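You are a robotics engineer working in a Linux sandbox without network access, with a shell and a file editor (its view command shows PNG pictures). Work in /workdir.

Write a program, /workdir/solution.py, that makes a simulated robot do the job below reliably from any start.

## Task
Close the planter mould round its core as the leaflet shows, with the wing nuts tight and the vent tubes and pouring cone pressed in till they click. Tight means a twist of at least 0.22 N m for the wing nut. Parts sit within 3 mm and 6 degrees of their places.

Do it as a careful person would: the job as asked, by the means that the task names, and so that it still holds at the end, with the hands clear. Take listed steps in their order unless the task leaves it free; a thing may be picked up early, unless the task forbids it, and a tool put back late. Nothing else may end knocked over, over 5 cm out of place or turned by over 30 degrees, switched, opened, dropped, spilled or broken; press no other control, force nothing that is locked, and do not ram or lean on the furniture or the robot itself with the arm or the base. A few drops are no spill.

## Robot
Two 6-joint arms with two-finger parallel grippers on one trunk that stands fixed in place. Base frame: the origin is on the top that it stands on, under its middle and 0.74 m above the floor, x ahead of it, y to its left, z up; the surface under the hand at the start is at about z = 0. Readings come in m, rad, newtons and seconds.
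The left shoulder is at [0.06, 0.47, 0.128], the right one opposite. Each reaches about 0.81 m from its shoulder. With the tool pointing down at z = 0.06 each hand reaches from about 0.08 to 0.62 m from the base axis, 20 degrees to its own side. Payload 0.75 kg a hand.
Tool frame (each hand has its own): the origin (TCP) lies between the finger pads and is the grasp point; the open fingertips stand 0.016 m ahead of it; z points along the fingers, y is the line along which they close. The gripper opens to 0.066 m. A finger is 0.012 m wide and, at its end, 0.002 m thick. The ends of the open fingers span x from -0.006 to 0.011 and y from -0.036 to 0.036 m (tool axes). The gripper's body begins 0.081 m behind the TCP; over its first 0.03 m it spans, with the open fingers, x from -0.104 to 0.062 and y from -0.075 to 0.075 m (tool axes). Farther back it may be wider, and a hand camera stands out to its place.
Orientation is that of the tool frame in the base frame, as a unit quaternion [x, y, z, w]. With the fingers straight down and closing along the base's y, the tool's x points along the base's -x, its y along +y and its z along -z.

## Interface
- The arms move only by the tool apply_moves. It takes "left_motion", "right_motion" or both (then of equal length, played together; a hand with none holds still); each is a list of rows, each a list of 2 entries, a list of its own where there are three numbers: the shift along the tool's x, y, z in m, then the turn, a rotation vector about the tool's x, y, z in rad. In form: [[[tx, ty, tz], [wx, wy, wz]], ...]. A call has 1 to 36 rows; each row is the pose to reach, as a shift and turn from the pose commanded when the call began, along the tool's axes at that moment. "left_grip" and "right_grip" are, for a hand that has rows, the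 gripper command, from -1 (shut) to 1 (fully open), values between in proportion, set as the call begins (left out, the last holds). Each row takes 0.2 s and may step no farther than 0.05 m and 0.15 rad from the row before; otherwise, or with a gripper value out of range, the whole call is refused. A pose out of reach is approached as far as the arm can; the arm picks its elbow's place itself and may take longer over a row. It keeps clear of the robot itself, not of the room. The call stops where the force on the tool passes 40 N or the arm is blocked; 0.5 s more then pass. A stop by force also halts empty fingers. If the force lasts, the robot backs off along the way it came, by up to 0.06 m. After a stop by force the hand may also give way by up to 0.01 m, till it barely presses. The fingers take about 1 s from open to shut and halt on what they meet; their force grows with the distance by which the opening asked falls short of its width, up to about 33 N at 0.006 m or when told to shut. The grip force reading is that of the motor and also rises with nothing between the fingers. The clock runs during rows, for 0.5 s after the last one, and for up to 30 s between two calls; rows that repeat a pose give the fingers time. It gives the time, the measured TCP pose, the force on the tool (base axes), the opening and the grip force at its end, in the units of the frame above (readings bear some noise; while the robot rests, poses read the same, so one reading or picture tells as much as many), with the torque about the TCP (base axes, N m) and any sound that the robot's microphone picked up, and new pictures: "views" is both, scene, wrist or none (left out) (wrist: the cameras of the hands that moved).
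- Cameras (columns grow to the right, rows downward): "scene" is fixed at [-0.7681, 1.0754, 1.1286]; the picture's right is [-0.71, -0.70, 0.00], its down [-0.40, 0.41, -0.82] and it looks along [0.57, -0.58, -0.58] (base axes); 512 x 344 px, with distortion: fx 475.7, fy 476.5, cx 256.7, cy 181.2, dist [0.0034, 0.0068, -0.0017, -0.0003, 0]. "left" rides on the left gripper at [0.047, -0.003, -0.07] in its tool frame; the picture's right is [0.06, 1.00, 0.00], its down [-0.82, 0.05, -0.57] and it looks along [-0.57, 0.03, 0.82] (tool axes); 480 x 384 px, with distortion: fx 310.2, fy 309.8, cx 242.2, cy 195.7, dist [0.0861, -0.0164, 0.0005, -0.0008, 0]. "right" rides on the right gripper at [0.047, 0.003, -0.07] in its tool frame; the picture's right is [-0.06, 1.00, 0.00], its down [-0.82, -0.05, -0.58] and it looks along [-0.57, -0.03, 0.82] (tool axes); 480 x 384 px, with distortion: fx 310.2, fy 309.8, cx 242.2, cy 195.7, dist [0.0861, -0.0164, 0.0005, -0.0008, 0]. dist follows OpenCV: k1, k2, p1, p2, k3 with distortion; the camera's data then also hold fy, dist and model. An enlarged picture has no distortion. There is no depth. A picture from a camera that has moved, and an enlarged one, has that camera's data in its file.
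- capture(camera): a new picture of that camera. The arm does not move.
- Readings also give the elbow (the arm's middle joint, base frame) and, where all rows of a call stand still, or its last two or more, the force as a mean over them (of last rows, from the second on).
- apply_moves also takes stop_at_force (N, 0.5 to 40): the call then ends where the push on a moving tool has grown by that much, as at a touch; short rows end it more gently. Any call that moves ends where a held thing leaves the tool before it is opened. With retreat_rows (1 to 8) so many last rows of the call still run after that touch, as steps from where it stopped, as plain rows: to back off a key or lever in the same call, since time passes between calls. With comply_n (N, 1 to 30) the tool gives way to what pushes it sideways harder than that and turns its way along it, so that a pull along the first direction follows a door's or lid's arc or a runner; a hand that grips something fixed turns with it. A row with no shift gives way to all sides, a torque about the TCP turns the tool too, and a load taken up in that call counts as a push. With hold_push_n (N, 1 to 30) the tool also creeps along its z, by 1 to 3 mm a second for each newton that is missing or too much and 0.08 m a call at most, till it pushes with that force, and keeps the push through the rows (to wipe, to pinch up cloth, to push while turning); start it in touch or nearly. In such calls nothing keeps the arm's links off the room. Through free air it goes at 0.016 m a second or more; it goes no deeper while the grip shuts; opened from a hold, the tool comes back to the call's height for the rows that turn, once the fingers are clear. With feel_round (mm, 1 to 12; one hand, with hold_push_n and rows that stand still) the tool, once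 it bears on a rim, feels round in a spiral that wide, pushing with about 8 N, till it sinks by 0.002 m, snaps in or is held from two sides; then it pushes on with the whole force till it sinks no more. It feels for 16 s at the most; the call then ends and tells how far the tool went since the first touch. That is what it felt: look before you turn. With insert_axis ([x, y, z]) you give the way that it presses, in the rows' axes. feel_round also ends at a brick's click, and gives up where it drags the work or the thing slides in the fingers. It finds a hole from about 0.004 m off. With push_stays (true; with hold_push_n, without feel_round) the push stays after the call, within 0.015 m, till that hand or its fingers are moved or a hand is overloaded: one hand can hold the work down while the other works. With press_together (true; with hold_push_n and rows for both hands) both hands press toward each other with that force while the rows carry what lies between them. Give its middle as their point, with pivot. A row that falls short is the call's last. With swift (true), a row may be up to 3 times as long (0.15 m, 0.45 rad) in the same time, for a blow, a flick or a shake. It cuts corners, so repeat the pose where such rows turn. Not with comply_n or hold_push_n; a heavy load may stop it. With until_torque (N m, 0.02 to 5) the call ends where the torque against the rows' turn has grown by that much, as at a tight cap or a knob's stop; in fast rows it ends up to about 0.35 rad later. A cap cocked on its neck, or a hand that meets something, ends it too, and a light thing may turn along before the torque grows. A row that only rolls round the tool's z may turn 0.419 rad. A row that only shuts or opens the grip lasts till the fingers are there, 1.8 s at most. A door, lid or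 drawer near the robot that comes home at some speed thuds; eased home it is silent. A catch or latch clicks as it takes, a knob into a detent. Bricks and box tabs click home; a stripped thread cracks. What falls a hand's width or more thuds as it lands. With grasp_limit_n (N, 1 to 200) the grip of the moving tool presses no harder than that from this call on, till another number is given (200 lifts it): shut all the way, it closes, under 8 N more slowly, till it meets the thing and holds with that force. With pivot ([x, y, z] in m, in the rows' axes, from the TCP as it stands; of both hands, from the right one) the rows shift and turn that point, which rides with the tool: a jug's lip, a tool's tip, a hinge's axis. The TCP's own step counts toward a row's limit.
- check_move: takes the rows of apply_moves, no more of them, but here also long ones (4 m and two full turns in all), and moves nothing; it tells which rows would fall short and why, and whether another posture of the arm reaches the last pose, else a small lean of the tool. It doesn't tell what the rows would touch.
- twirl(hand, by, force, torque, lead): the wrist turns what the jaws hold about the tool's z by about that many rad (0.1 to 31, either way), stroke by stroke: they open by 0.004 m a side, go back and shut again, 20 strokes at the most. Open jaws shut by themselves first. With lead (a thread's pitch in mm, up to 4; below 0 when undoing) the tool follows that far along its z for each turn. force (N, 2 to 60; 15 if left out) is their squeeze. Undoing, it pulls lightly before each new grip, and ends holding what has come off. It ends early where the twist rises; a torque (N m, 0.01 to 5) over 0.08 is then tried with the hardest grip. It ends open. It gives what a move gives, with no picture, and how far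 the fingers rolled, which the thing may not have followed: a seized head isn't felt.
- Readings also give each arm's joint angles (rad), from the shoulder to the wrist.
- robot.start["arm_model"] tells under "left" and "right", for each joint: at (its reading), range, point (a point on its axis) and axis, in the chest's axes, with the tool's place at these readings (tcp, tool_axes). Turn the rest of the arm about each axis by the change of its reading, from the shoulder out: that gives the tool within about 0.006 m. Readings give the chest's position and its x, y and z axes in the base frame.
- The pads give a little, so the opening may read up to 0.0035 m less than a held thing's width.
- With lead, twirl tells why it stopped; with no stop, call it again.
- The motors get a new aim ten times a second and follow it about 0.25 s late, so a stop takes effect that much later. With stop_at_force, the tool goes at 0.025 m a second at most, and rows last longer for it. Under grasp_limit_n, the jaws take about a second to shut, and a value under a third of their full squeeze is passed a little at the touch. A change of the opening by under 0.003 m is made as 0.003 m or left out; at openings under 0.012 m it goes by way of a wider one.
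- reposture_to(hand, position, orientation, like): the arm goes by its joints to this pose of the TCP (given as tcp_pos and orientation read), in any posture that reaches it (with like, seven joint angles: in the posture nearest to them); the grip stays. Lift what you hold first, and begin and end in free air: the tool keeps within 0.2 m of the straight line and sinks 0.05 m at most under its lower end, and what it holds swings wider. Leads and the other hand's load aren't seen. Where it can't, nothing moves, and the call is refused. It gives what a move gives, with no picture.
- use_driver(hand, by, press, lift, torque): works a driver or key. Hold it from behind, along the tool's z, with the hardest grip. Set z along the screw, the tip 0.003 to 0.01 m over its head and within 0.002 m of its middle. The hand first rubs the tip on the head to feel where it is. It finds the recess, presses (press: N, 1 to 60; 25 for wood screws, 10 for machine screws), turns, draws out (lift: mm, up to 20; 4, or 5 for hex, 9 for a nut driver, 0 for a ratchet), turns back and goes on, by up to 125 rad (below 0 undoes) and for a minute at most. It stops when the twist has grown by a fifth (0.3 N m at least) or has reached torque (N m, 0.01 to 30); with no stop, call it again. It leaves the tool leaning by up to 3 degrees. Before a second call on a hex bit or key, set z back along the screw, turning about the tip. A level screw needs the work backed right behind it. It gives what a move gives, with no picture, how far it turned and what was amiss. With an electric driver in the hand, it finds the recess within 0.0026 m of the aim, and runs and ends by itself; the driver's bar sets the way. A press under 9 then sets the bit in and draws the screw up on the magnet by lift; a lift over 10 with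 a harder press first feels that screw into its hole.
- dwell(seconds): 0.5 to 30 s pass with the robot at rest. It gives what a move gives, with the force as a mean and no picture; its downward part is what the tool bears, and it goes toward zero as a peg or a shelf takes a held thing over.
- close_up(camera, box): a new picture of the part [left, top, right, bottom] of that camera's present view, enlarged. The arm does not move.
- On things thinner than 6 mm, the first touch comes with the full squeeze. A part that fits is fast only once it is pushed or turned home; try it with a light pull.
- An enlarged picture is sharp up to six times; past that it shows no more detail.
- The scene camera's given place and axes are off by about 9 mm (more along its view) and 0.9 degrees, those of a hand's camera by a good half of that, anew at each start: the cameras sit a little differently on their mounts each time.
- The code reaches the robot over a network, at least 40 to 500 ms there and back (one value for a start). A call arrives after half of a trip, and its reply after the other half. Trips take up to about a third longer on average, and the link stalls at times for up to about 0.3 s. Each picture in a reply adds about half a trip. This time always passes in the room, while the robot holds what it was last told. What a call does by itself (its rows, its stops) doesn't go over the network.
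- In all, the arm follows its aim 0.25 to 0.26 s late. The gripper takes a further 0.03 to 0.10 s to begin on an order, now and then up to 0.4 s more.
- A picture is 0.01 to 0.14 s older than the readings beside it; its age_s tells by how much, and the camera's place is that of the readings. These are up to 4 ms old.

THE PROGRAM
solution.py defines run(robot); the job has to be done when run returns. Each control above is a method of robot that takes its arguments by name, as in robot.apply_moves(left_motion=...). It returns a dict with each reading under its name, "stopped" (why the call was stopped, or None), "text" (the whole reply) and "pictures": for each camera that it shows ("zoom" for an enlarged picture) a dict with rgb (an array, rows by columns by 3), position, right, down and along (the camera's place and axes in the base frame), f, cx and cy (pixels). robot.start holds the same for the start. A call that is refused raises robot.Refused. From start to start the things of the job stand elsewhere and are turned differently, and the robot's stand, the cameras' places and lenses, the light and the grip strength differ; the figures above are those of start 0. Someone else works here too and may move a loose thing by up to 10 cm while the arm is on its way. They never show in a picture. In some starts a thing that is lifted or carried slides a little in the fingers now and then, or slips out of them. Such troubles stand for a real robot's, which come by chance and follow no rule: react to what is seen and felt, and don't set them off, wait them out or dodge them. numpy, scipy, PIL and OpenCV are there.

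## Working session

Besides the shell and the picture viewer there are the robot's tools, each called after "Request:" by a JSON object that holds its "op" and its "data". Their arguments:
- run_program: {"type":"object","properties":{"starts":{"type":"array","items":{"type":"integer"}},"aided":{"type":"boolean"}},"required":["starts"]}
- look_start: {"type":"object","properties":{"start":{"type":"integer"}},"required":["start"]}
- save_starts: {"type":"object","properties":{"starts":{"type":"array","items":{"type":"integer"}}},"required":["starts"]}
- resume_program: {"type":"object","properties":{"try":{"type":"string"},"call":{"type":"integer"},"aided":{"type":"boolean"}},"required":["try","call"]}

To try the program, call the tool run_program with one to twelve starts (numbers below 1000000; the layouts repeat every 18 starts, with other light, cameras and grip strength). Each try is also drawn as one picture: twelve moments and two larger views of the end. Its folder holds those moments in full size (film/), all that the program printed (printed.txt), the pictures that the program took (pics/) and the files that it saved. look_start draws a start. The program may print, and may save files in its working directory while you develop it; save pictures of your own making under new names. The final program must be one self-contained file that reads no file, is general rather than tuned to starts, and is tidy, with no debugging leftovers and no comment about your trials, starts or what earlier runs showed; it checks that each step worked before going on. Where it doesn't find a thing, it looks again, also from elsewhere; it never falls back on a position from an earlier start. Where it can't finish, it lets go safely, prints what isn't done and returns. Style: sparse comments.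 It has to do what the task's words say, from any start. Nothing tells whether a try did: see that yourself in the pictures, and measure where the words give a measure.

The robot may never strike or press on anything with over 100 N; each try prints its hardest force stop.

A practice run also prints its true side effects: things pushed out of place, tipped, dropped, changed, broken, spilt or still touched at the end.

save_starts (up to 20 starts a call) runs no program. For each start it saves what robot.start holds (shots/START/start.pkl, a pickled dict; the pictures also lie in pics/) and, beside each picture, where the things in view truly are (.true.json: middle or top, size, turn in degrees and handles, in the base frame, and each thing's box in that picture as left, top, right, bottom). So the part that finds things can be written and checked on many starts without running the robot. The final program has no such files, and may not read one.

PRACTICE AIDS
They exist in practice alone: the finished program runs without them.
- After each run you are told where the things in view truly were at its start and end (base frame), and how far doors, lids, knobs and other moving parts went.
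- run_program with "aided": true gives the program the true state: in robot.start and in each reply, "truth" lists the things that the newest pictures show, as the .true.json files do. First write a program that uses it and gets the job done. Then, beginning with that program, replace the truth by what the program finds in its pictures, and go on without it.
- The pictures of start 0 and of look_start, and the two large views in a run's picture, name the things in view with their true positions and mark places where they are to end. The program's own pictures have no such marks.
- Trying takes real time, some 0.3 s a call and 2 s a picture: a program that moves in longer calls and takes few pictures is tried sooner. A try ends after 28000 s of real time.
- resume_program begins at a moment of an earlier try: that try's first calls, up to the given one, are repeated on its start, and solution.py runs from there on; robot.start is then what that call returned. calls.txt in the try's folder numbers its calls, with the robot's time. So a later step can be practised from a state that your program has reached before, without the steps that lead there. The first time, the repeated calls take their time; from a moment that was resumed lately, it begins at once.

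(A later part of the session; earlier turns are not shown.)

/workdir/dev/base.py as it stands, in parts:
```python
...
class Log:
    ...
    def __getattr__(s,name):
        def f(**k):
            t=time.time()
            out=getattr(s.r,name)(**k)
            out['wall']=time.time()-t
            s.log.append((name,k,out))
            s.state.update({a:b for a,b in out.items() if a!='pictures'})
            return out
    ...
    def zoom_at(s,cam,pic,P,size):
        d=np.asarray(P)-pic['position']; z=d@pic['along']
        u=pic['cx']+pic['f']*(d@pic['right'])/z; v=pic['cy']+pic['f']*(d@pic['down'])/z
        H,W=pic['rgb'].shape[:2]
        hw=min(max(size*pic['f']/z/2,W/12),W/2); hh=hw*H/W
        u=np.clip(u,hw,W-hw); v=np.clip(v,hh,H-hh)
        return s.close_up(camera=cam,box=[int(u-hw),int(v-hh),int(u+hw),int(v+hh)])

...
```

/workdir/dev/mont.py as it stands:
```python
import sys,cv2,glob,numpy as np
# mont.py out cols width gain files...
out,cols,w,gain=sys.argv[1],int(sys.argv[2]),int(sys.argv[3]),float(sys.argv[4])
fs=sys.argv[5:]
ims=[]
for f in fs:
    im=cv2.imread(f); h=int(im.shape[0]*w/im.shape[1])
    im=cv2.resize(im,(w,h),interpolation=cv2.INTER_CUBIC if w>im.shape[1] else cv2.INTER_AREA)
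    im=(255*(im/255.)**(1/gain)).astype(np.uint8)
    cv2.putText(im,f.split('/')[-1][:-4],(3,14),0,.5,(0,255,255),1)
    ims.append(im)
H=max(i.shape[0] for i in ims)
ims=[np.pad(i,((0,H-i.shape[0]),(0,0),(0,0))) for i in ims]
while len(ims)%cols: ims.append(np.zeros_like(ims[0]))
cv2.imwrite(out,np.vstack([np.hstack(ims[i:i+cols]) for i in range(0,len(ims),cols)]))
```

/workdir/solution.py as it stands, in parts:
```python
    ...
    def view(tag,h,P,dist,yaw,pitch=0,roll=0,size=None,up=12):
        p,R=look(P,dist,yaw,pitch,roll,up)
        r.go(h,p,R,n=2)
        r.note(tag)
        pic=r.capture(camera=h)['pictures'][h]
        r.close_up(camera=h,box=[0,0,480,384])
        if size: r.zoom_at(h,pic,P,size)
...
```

View /workdir/tmp/a.png

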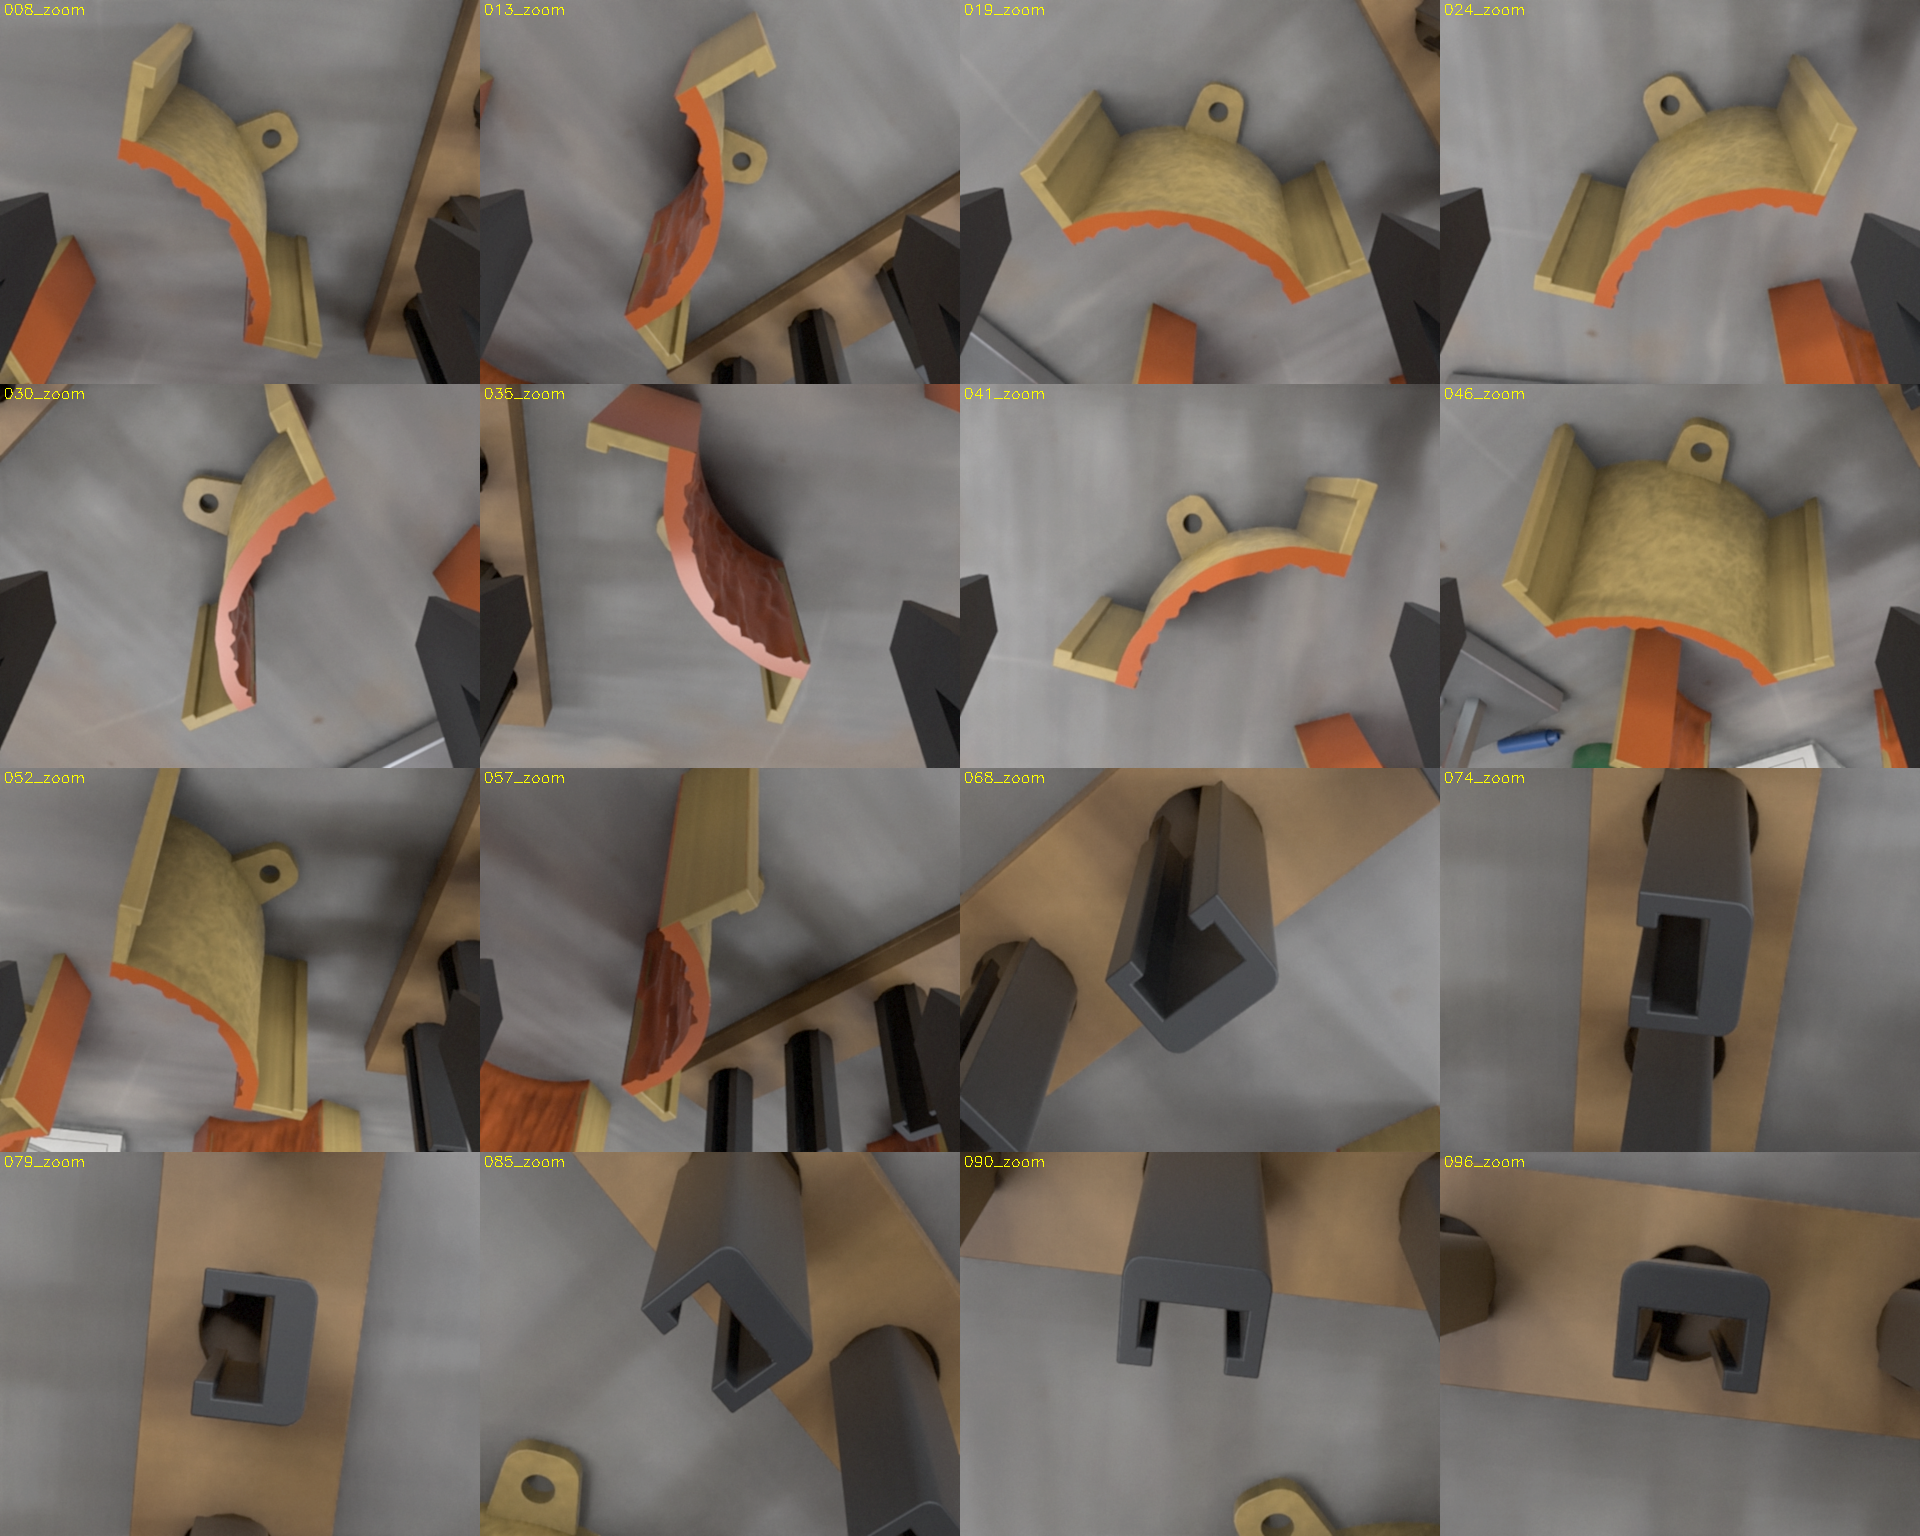

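View /workdir/tmp/b.png

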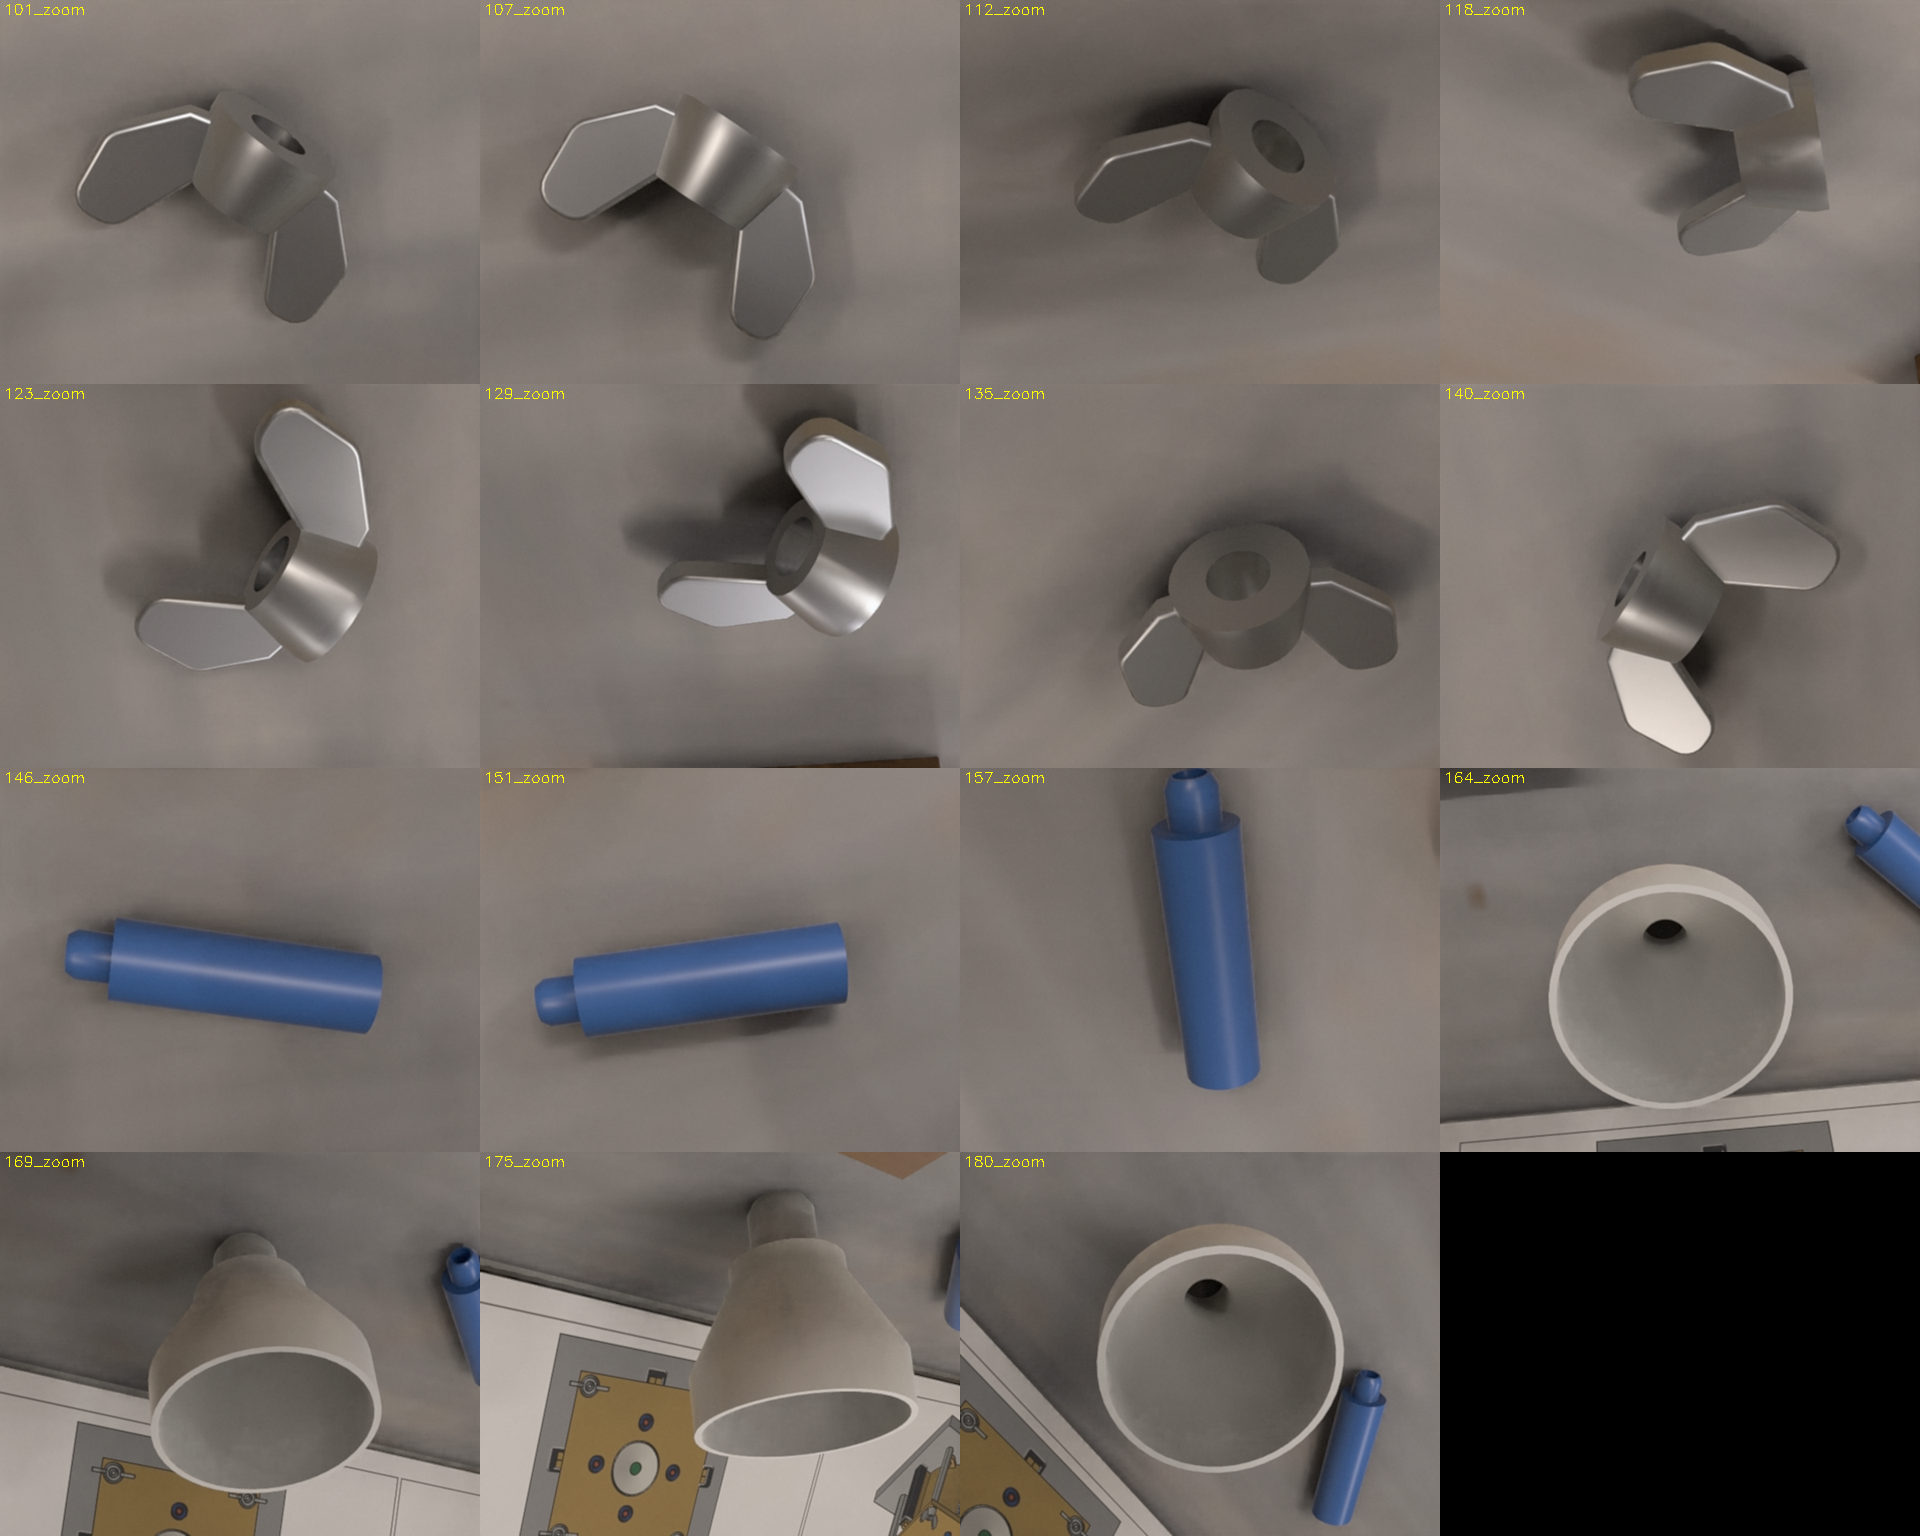

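```bash
cd /workdir; mkdir -p src; cat > src/a_geom.py <<'EOF'
import numpy as np
import cv2
from scipy.spatial.transform import Rotation

MM = 1e-3
DEG = np.pi / 180
EX, EY, EZ = np.eye(3)
inv = np.linalg.inv
norm = np.linalg.norm


# ---------------------------------------------------------------- geometry

def rot(v):
    return cv2.Rodrigues(np.array(v, float))[0]


def rotvec(R):
    return Rotation.from_matrix(R[:3, :3]).as_rotvec()


def frame(p=(0, 0, 0), R=None):
    T = np.eye(4)
    T[:3, 3] = p
    if R is not None:
        T[:3, :3] = R
    return T


def shift(x=0.0, y=0.0, z=0.0):
    return frame((x, y, z))


def turn(x=0.0, y=0.0, z=0.0):
    return frame(R=rot((x, y, z)))


def flat(x, y, yaw, z=0.0):
    return frame((x, y, z), rot((0, 0, yaw)))


def twist(v):
    return frame(v[:3], rot(v[3:6]))


def untwist(T):
    return np.r_[T[:3, 3], rotvec(T)]


def apply(T, P):
    return np.asarray(P) @ T[:3, :3].T + T[:3, 3]


def unit(v):
    return v / np.maximum(norm(v, axis=-1, keepdims=True), 1e-12)


def heading(v):
    return np.arctan2(v[1], v[0])


def wrap(a, period=2 * np.pi):
    return (a + period / 2) % period - period / 2


def angle(a, b):
    return np.arccos(np.clip(unit(a) @ unit(b), -1, 1))


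def swing(a, b):
    """Smallest rotation that takes direction a to b."""
    return rot(unit(np.cross(a, b)) * angle(a, b))


def about(T, point, R):
    """T turned by R (base axes) about a point."""
    return frame(point, R) @ frame(-np.asarray(point)) @ T


# ---------------------------------------------------------------- meshes

ANY, STEEL, ORANGE, YELLOW, GREEN, BLUE, BLACK, WHITE, WOOD, HOLE, LINER = range(11)


class Mesh:
    """Triangles with a colour each; edges (i, j, face, face) with the weight they get in a fit."""

    def __init__(self, V, F, C, E, W):
        self.V, self.F, self.C, self.E, self.W = V, F, C, E, W
        self.N = unit(np.cross(V[F[:, 1]] - V[F[:, 0]], V[F[:, 2]] - V[F[:, 0]]))
        a, b = E[:, 2], E[:, 3]
        self.crease = ((self.N[a] * self.N[b]).sum(1) < 0.8) | (a == b) | (C[a] != C[b])

    def __add__(self, o):
        nv, nf = len(self.V), len(self.F)
        return Mesh(np.r_[self.V, o.V], np.r_[self.F, o.F + nv], np.r_[self.C, o.C],
                    np.r_[self.E, o.E + [nv, nv, nf, nf]], np.r_[self.W, o.W])

    def moved(self, T):
        return Mesh(apply(T, self.V), self.F, self.C, self.E, self.W)

    def round_z(self, n):
        out = self
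        for k in range(1, n):
            out = out + self.moved(turn(z=2 * np.pi * k / n))
        return out


def solid(V, F, C, weight):
    """A mesh from vertices in mm; weight is a number or one for each vertex."""
    V, F = np.array(V, float) * MM, np.array(F)
    sides = {}
    for k, f in enumerate(F.tolist()):
        for i, j in zip(f, f[1:] + f[:1]):
            sides.setdefault((min(i, j), max(i, j)), []).append(k)
    E = np.array([[i, j, f[0], f[-1]] for (i, j), f in sides.items()])
    w = np.broadcast_to(np.array(weight, float), len(V))
    return Mesh(V, F, np.broadcast_to(C, len(F)), E, np.minimum(w[E[:, 0]], w[E[:, 1]]))


def lathe(profile, colour, n=32, weight=1.0):
    """Body of revolution from (r, z) points that run up the outside."""
    a = np.arange(n) * 2 * np.pi / n
    V = [(max(r, 0.01) * np.cos(t), max(r, 0.01) * np.sin(t), z) for r, z in profile for t in a]
    colours = np.broadcast_to(colour, len(profile) - 1)
    F, C = [], []
    for k, c in enumerate(colours):
        for i in range(n):
            p, q = k * n + i, k * n + (i + 1) % n
            F += [(p, q, q + n), (p, q + n, p + n)]
            C += [c, c]
    w = np.broadcast_to(weight, len(profile)) * np.array([r > 0 for r, _ in profile])
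    return solid(V, F, C, np.repeat(w, n))


def triangulate(P):
    def side(a, b, c):
        return (b[0] - a[0]) * (c[1] - a[1]) - (b[1] - a[1]) * (c[0] - a[0])
    left, out = list(range(len(P))), []
    while len(left) > 2:
        for k in range(len(left)):
            t = left[k - 2], left[k - 1], left[k]
            a, b, c = (P[i] for i in t)
            inside = any(min(side(a, b, P[m]), side(b, c, P[m]), side(c, a, P[m])) >= 0
                         for m in left if m not in t)
            if side(a, b, c) > 0 and not inside:
                break
        out.append(t)
        left.remove(t[1])
    return out


def prism(outline, z0, z1, colour, top=None, weight=1.0):
    """Upright prism on a counter-clockwise outline; colour may be given for each side."""
    n = len(outline)
    V = [(x, y, z) for z in (z0, z1) for x, y in outline]
    colours = np.broadcast_to(colour, n)
    F, C = [], []
    for i, c in enumerate(colours):
        j = (i + 1) % n
        F += [(i, j, j + n), (i, j + n, i + n)]
        C += [c, c]
    for a, b, c in triangulate(outline):
        F += [(c, b, a), (a + n, b + n, c + n)]
        C += [colours[0] if top is None else top] * 2
    return solid(V, F, C, weight)


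def box(x, y):
    return [(x, -y), (x, y), (-x, y), (-x, -y)]


def mirrored(half):
    """Closes an outline that runs counter-clockwise through y >= 0."""
    return list(half) + [(x, -y) for x, y in half[::-1]]
EOF
cat > src/b_vision.py <<'EOF'
# ---------------------------------------------------------------- pictures

def ramp(x, lo, hi):
    return np.clip((x - lo) / (hi - lo), 0, 1)


def band(x, a, b, c, d):
    return np.minimum(ramp(x, a, b), 1 - ramp(x, c, d))


def likeness(rgb):
    """How well each pixel (0..1, table grey at 0.4) agrees with each colour class."""
    hsv = cv2.cvtColor(rgb.reshape(-1, 1, 3).astype(np.float32), cv2.COLOR_RGB2HSV)
    h, s, v = hsv.reshape(rgb.shape).transpose(rgb.ndim - 1, *range(rgb.ndim - 1))
    h = wrap(h - 120, 360) + 120
    lit = ramp(v, 0.04, 0.1)
    out = np.zeros((11,) + h.shape, np.float32)
    out[ANY] = 1
    out[STEEL] = 1 - ramp(s, 0.3, 0.7) * 0.7
    out[ORANGE] = band(h, -25, -5, 26, 33) * ramp(s, 0.18, 0.4) * lit
    out[YELLOW] = band(h, 29, 37, 58, 75) * ramp(s, 0.17, 0.33) * lit
    out[GREEN] = band(h, 80, 105, 165, 185) * ramp(s, 0.15, 0.35) * ramp(v, 0.02, 0.06)
    out[BLUE] = band(h, 190, 203, 235, 255) * ramp(s, 0.2, 0.38) * lit
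    out[BLACK] = (1 - ramp(v, 0.24, 0.48)) * (1 - ramp(s * v, 0.06, 0.12))
    out[WHITE] = ramp(v, 0.2, 0.42) * (1 - ramp(s, 0.25, 0.4))
    out[WOOD] = band(h, 16, 23, 35, 42) * band(s, 0.25, 0.38, 0.7, 0.82) * lit
    out[HOLE] = 1 - 0.7 * ramp(s * v, 0.15, 0.35)
    out[LINER] = np.maximum(out[ORANGE], 0.4 * out[YELLOW])
    return out


class View:
    """An undistorted picture with its pinhole data."""

    def __init__(self, pic, gain):
        self.rgb = pic["rgb"].astype(np.float32) * np.float32(gain)
        self.f, self.c = pic["f"], np.array([pic["cx"], pic["cy"]]) - 0.5
        self.size = np.array(self.rgb.shape[1::-1])
        self.smooth = cv2.GaussianBlur(self.rgb, (0, 0), 0.7)

    def project(self, P):
        return self.c + self.f * P[..., :2] / np.maximum(P[..., 2:], 1e-3)

    def rays(self, uv):
        d = (np.asarray(uv, float) - self.c) / self.f
        return np.concatenate([d, np.ones_like(d[..., :1])], -1)

    def inside(self, uv, margin=0):
        return ((uv >= margin) & (uv <= self.size - 1 - margin)).all(-1)

    def sample(self, uv):
        grid = uv.reshape(len(uv), -1, 2).astype(np.float32)
        out = cv2.remap(self.smooth, grid, None, cv2.INTER_LINEAR, borderMode=cv2.BORDER_REPLICATE)
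        return out.reshape(uv.shape[:-1] + (3,))


class Stage:
    """Meshes placed in a camera's frame, for ray casting."""

    def __init__(self, placed):
        tri, colour = [], []
        for mesh, T in placed:
            t = apply(T, mesh.V)[mesh.F]
            keep = (((mesh.N @ T[:3, :3].T) * t[:, 0]).sum(1) < 0) & (t[:, :, 2].min(1) > 0.004)
            tri.append(t[keep])
            colour.append(mesh.C[keep])
        tri = np.concatenate(tri)
        self.colour = np.concatenate(colour)
        self.w = 1 / tri[:, :, 2]
        self.xy = tri[:, :, :2] * self.w[:, :, None]
        self.lo, self.hi = self.xy.min(1).astype(np.float32), self.xy.max(1).astype(np.float32)

    def cast(self, xy):
        """Depth and colour of the nearest face along each ray (x, y, 1)."""
        near = np.nonzero(((self.hi >= xy.min(0)) & (self.lo <= xy.max(0))).all(1))[0]
        lo, hi = self.lo[near], self.hi[near]
        x, y = xy.astype(np.float32).T[:, :, None]
        i, k = np.nonzero((x >= lo[:, 0]) & (x <= hi[:, 0]) & (y >= lo[:, 1]) & (y <= hi[:, 1]))
        k = near[k]
        d = self.xy[k] - xy[i, None]
        b = d[:, [1, 2, 0], 0] * d[:, [2, 0, 1], 1] - d[:, [1, 2, 0], 1] * d[:, [2, 0, 1], 0]
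        hit = (b <= 0).all(1) & (b.sum(1) < 0)
        i, k, b = i[hit], k[hit], b[hit]
        w = (b * self.w[k]).sum(1) / b.sum(1)
        order = np.argsort(w)
        depth, colour = np.full(len(xy), np.inf), np.full(len(xy), ANY)
        depth[i[order]], colour[i[order]] = 1 / w[order], self.colour[k[order]]
        return depth, colour


class Edges:
    """Points on a mesh's visible edges and the picture's edges near each of them."""

    def __init__(self, view, mesh, T, stage, reach, count=260):
        self.view = view
        V = apply(T, mesh.V)
        facing = ((mesh.N @ T[:3, :3].T) * V[mesh.F[:, 0]]).sum(1) < 0
        i, j, a, b = mesh.E.T
        use = (facing[a] != facing[b]) | (mesh.crease & facing[a])
        use = np.nonzero(use & (mesh.W > 0) & (np.maximum(V[i, 2], V[j, 2]) > 0.02))[0]
        length = norm(view.project(V[i[use]]) - view.project(V[j[use]]), axis=1)
        ends = np.r_[0, np.cumsum(np.minimum(length, 1500))]
        at = np.arange(1.0, ends[-1], max(4.0, ends[-1] / (8 * count)))
        k = np.searchsorted(ends, at, "right") - 1
        edge, t = use[k], (at - ends[k]) / (ends[k + 1] - ends[k])
        A, B = V[i[edge]], V[j[edge]]
        P = A + t[:, None] * (B - A)
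        uv = view.project(P)
        along = unit(view.project(P + 1e-4 * unit(B - A)) - uv)
        normal = along[:, ::-1] * [1, -1]
        ok = np.nonzero(view.inside(uv, 4) & (P[:, 2] > 0.02))[0]
        sides = np.zeros((2, len(P)), int)
        if len(ok):
            rays = np.concatenate([view.rays(uv[ok] + s * normal[ok]) for s in (-1.5, 1.5, 0)])
            depth, colour = (x.reshape(3, -1) for x in stage.cast(rays[:, :2]))
            sides[:, ok] = colour[:2]
            ok = ok[depth[2] > P[ok, 2] - 4e-4]
        ok = ok[np.unique(np.linspace(0, len(ok) - 1, min(count, len(ok))).astype(int))]
        self.edge, self.t, self.sides = edge[ok], t[ok], sides[:, ok]
        self.P, self.uv, self.normal = apply(inv(T), P[ok]), uv[ok], normal[ok]
        self.weight = mesh.W[self.edge]
        self.offsets = self.scores = np.zeros((0, 5))
        if len(ok):
            self.search(along[ok], int(reach))

    def search(self, along, reach):
        s = np.arange(-reach - 4, reach + 5)
        across = self.uv[:, None] + s[:, None] * self.normal[:, None]
        line = self.view.sample(across[:, None] + np.arange(-2, 3)[:, None, None] * along[:, None, None])
        line = line.mean(1)
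        tone = np.sqrt(line + 0.01)
        g = norm(tone[:, 2:] - tone[:, :-2], axis=2)
        before, peak, after = g[:, 2:-4], g[:, 3:-3], g[:, 4:-2]
        like, rows = likeness(line), np.arange(len(line))
        a, b = self.sides
        fit_a, fit_b = like[a, rows], like[b, rows]
        agree = fit_a[:, 1:-7] * fit_b[:, 7:-1]
        for colour, other, stray in ((a, b, fit_a[:, 7:-1]), (b, a, fit_b[:, 1:-7])):
            marked = np.isin(colour, (ORANGE, YELLOW, GREEN, BLUE)) & np.isin(other, (ANY, STEEL, BLACK))
            agree = agree * (1 - 0.85 * stray * marked[:, None])
        score = peak ** 2 / (peak ** 2 + 0.03 ** 2) * (0.03 + agree) * (peak >= before) * (peak > after)
        score *= self.view.inside(across[:, 4:-4], 2)
        best = np.argsort(-score, 1)[:, :5]
        lo, mid, hi = (np.take_along_axis(x, best, 1) for x in (before, peak, after))
        self.offsets = best - reach + np.clip(0.5 * (hi - lo) / (2 * mid - lo - hi + 1e-9), -0.5, 0.5)
        self.scores = np.take_along_axis(score, best, 1)

    def match(self, P, sigma):
        """For points P in the camera's frame: pixels to go along the normal, and how sure that is."""
        gone = ((self.view.project(P) - self.uv) * self.normal).sum(1)
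        d = self.offsets - gone[:, None]
        p = self.scores * np.exp(-0.5 * (d / sigma) ** 2)
        total = p.sum(1)
        return (p * d).sum(1) / (total + 1e-12), total / (total + 0.12)

    def equations(self, T, sigma):
        """Normal equations for a small motion (shift, turn) of the mesh in its own frame."""
        P = apply(T, self.P)
        d, sure = self.match(P, sigma)
        n = np.c_[self.normal, -(self.normal * P[:, :2]).sum(1) / P[:, 2]] * (self.view.f / P[:, 2:])
        n = n @ T[:3, :3]
        J = np.c_[n, np.cross(self.P, n)]
        w = sure * self.weight / (4 + sigma ** 2)
        self.sure = sure
        return J.T @ (J * w[:, None]), J.T @ (d * w)

    def quality(self):
        return (self.sure @ self.weight) / (self.weight.sum() + 3)
EOF
cat > dev/eng.py <<'EOF'
import glob, pickle, os, sys
for _f in sorted(glob.glob('/workdir/src/[a-y]_*.py')):
    exec(compile(open(_f).read(), _f, 'exec'), globals())
np.set_printoptions(precision=4, suppress=True, linewidth=200)

def load(run):
    return pickle.load(open(glob.glob('/workdir/runs/%03d_*/log.pkl'%run)[0],'rb'))
def campose(pic):
    R=np.c_[pic['right'],pic['down'],pic['along']]
    u,_,vt=np.linalg.svd(R)
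    return frame(pic['position'],u@vt)
def zooms(log):
    """list of dict(tag, cam, pic, state)"""
    out=[]; st={}; tag=None
    for n,k,o in log:
        if n=='note': tag=k['tag']; continue
        st={**st,**{a:b for a,b in o.items() if a!='pictures'}}
        if n=='close_up': out.append(dict(tag=tag,cam=k['camera'],pic=o['pictures']['zoom'],state=st,box=k['box']))
    return out
def gain_of(rgb):
    a=rgb.reshape(-1,3).astype(float); m=a.max(1); s=(m-a.min(1))/(m+1)
    g=a[(s<0.25)&(m>50)]
    g=np.median(g,0)
    return 0.4/g
def draw(view, edges, scale=1, bright=1.5):
    im=(np.clip(view.rgb*bright,0,1)**0.85*255).astype(np.uint8)[:,:,::-1].copy()
    im=cv2.resize(im,None,fx=scale,fy=scale,interpolation=cv2.INTER_CUBIC)
    for e in edges:
        sure=getattr(e,'sure',np.ones(len(e.uv)))
        for p,s in zip(getattr(e,'now',e.uv),sure):
            q=np.round(((p+0.5)*scale-0.5)*16).astype(int)
            cv2.circle(im,(int(q[0]),int(q[1])),12 if scale<2 else 16,(0,255,0) if s>0.5 else (255,0,255),-1,cv2.LINE_AA,4)
    return im
def montage(ims,cols,path,labels=None):
    H=max(i.shape[0] for i in ims); W=max(i.shape[1] for i in ims)
    ims=[np.pad(i,((0,H-i.shape[0]),(0,W-i.shape[1]),(0,0))) for i in ims]
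    for k,i in enumerate(ims): cv2.putText(i,str(labels[k] if labels else k),(3,14),0,.5,(0,255,255),1)
    while len(ims)%cols: ims.append(np.zeros_like(ims[0]))
    cv2.imwrite(path,np.vstack([np.hstack(ims[i:i+cols]) for i in range(0,len(ims),cols)]))

def shapefit(build, par, free, views, Ts, sched=(12,8,5,3,2,1.5,1.2), prior=None, count=500, verbose=True, others=None, fix=None):
    """bundle: per-view pose + shared shape parameters"""
    par=dict(par); Ts=[T.copy() for T in Ts]; p0=dict(par); T0=[T.copy() for T in Ts]
    nf=len(free); N=nf+6*len(views)
    for sigma in sched:
        m=build(**par)
        dV=[]
        for k in free:
            q=dict(par); q[k]+=0.01; dV.append((build(**q).V-m.V)/0.01)
        es=[Edges(v,m,T,Stage([(m,T)]+(others(i) if others else [])),max(4,2.5*sigma),count) for i,(v,T) in enumerate(zip(views,Ts))]
        dp=np.zeros(nf)
        for it in range(4):
            H=np.zeros((N,N)); g=np.zeros(N)
            for i,(e,T) in enumerate(zip(es,Ts)):
                if not len(e.P): continue
                a,b=m.E[e.edge,0],m.E[e.edge,1]
                D=np.array([d[a]+e.t[:,None]*(d[b]-d[a]) for d in dV]).reshape(nf,len(a),3)
                Pm=e.P+np.tensordot(dp,D,1)
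                P=apply(T,Pm); d,sure=e.match(P,sigma); e.sure=sure; e.now=e.view.project(P); e.res=d
                n=np.c_[e.normal,-(e.normal*P[:,:2]).sum(1)/P[:,2]]*(e.view.f/P[:,2:]); n=n@T[:3,:3]
                J=np.c_[(D*n).sum(2).T,n,np.cross(Pm,n)]
                w=sure*e.weight/(1+sigma**2)
                idx=np.r_[np.arange(nf),nf+6*i+np.arange(6)]
                H[np.ix_(idx,idx)]+=J.T@(J*w[:,None]); g[idx]+=J.T@(d*w)
            for i in range(len(views)):
                s=np.array(prior if prior is not None else [.01]*3+[.05]*3); idx=nf+6*i+np.arange(6)
                H[idx,idx]+=1/s**2; g[idx]-=untwist(inv(T0[i])@Ts[i])/s**2
            for j,k in enumerate(free):
                H[j,j]+=1/1.0**2; g[j]-=(par[k]+dp[j]-p0[k])/1.0**2
            x=np.linalg.solve(H,g)
            dp+=x[:nf]
            for i in range(len(views)): Ts[i]=Ts[i]@twist(x[nf+6*i:nf+6*i+6])
        for j,k in enumerate(free): par[k]+=dp[j]
    C=np.sqrt(np.diag(inv(H)))
    if verbose:
        print({k:'%.2f+-%.2f'%(par[k],C[j]) for j,k in enumerate(free)})
        print('quality',np.round([e.quality() for e in es],2),'rms',np.round([np.sqrt((e.res**2@e.sure)/e.sure.sum()) for e in es],2))
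    return par,Ts,es
EOF
python3 dev/mont.py tmp/b.png 4 480 1.2 $(ls runs/005*/pics/*zoom.png | sed -n 17,24p)
```

```text
(no output)
```

View /workdir/tmp/b.png

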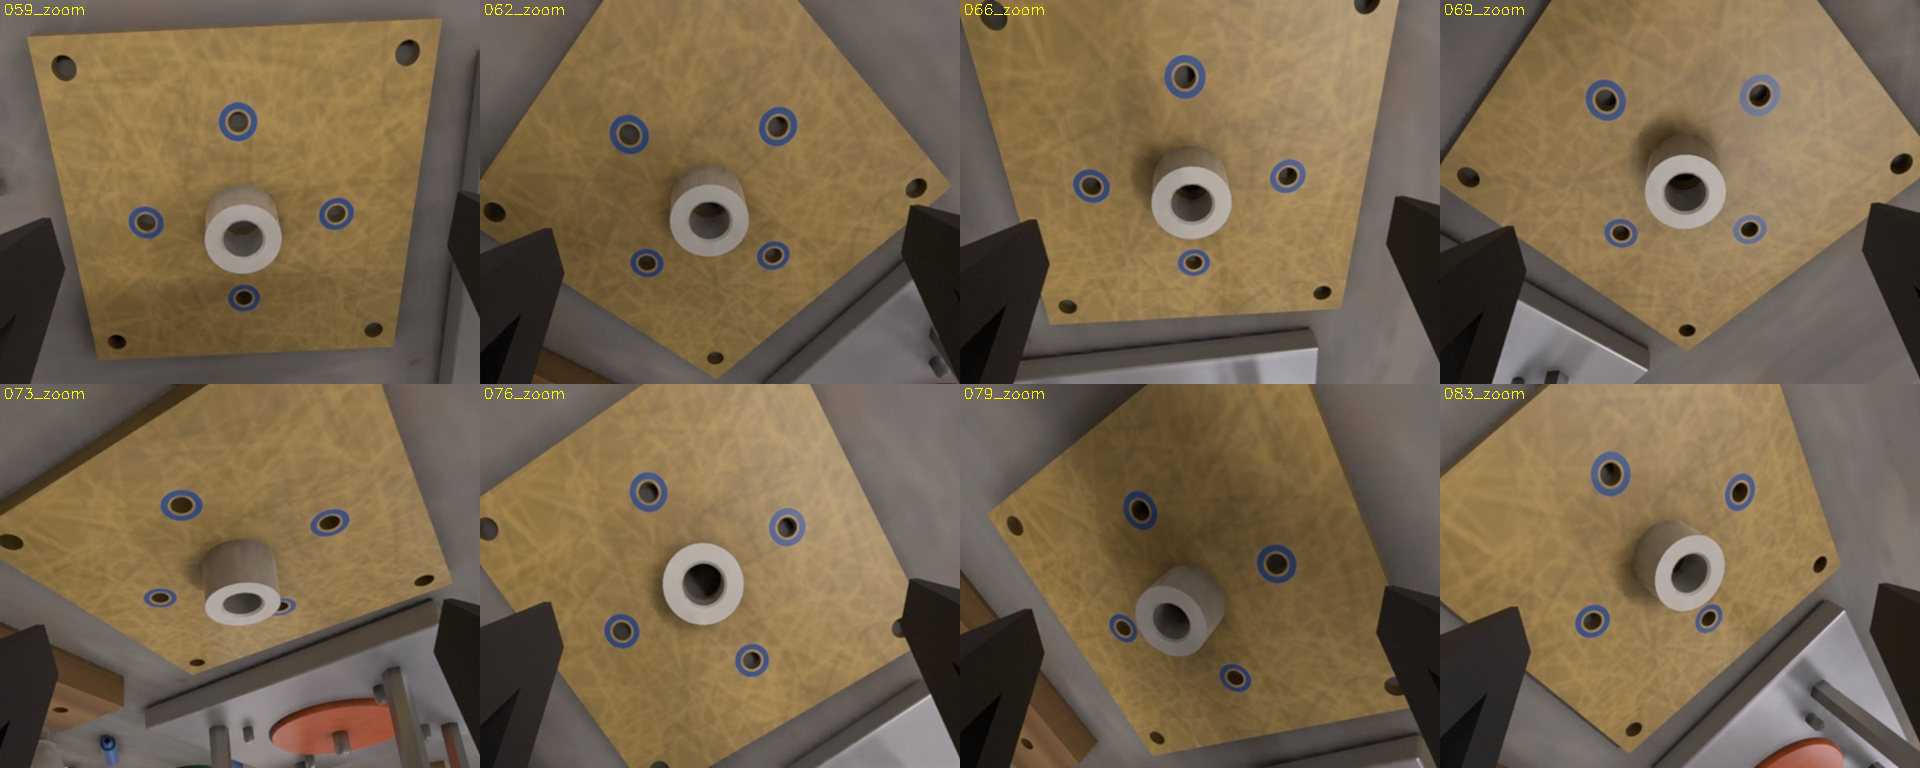

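```bash
cd /workdir; cat > dev/shapes.py <<'EOF'
from eng import *
def lid(t=8,hc=66.5,hr=4.5,vc=44,vr=4,r0=5.2,r1=8,br=16,bh=30,bi=8.5):
    z=t+0.05
    m=prism(box(78,78),0,t,YELLOW)
    m+=lathe([(hr+0.3,z),(hr,z),(0,z)],[YELLOW,HOLE],16,[0,1,0]).moved(shift(hc*MM,hc*MM)).round_z(4)
    m+=lathe([(r1,z),(r0,z),(vr,z),(0,z)],[BLUE,YELLOW,HOLE],24).moved(shift(vc*MM)).round_z(4)
    m+=lathe([(br,t),(br,bh),(bi,bh),(bi,t)],WHITE,40,[1,1,1,0])
    return m
def plate(t=12,dr=50,dr2=48,dz=17,pr=5,pt=3,pz=32,pc=66.5,hx=7,hz=102,sr=4,st=2,kc=53,kr=3,kt=1.5,kz=22,ch=0.5,cone=3,ha=0):
    m=prism(box(105,105),0,t,STEEL)
    m+=lathe([(dr,t),(dr2,dz),(0,dz)],ORANGE,64)
    m+=lathe([(pr,dz),(pr,pz-cone),(pt,pz),(0,pz)],STEEL,16,[.3,1,1,1])
    hexa=[(hx*np.cos(a),hx*np.sin(a)) for a in np.arange(6)*np.pi/3+ha*DEG]
    post=prism(hexa,t,hz,STEEL)+lathe([(sr,hz),(sr,126-cone),(st,126),(0,126)],STEEL,16)
    pin=lathe([(kr,t),(kr,kz-cone),(kt,kz),(0,kz)],STEEL,16)
    for sx,sy in ((1,1),(1,-1),(-1,1),(-1,-1)):
        m+=post.moved(shift(sx*pc*MM,sy*pc*MM))+pin.moved(shift(sx*kc*MM,sy*kc*MM))
    return m
import inspect
def defaults(f): return {k:float(v.default) for k,v in inspect.signature(f).parameters.items()}
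EOF
cat > dev/fit_lid.py <<'EOF'
from shapes import *
Z=zooms(load(5))[16:27]
g=gain_of(Z[0]['pic']['rgb']); print(g)
views=[View(z['pic'],g) for z in Z]
W=flat(.265,-.198,-94*DEG)
Ts=[inv(campose(z['pic']))@W for z in Z]
par=defaults(lid)
par,Ts,es=shapefit(lid,par,[],views,Ts,sched=(25,20,14,10,7))
par,Ts,es=shapefit(lid,par,list(par),views,Ts,sched=(7,5,3,2,1.5,1.2,1))
montage([draw(v,[e]) for v,e in zip(views,es)][:8],4,'/workdir/tmp/a.png')
for z,T in zip(Z,Ts):
    D=inv(campose(z['pic']))@W@inv(T); u=untwist(D); print(u[:3]*1e3,u[3:]/DEG)
pickle.dump([(z['state'],campose(z['pic']),T) for z,T in zip(Z,Ts)],open('/workdir/tmp/lidposes.pkl','wb'))
EOF
cd dev; time python3 fit_lid.py
```

```text
[0.005  0.0055 0.0059]
{}
quality [0.85 0.85 0.85 0.82 0.87 0.82 0.79 0.84 0.8  0.85 0.73] rms [2.18 1.62 2.17 1.71 1.75 1.78 4.25 1.73 2.72 1.62 4.25]
{'t': '7.66+-0.16', 'hc': '66.43+-0.04', 'hr': '4.62+-0.04', 'vc': '43.01+-0.02', 'vr': '5.39+-0.03', 'r0': '5.39+-0.03', 'r1': '7.82+-0.02', 'br': '16.12+-0.03', 'bh': '29.42+-0.17', 'bi': '8.28+-0.06'}
quality [0.78 0.84 0.83 0.75 0.8  0.81 0.75 0.79 0.87 0.84 0.83] rms [0.6  0.19 0.21 0.28 0.46 0.13 0.28 0.29 0.27 0.2  0.26]
[-2.2804 -4.843   2.4466] [2.217  0.0074 2.619 ]
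[-0.6885 -5.5793  4.4663] [0.3741 1.0397 3.6519]
[-0.3058 -5.5002  6.1311] [-1.7251  0.6464  3.3947]
[-0.7268 -5.5254  7.227 ] [-2.7757 -0.7858  2.3152]
[ 0.1065 -3.9496  4.7904] [-0.9962 -0.5532  3.7051]
[-1.9774 -5.4554  6.0474] [-0.2154  2.0907  3.0075]
[ 0.4438 -8.4176  4.2118] [1.6114 0.7649 3.1391]
[-2.6263 -3.0321  5.3549] [-2.1718  1.3121  3.128 ]
[-2.2278 -4.5639  3.2699] [ 2.0462 -0.07    2.9467]
[-3.3203 -3.7689  4.1945] [ 2.1931 -1.6004  1.7377]
[-2.4454 -2.8873  5.1765] [ 1.1354 -2.6658  0.9245]
real	0m3.879s
user	0m3.651s
sys	0m0.271s
```

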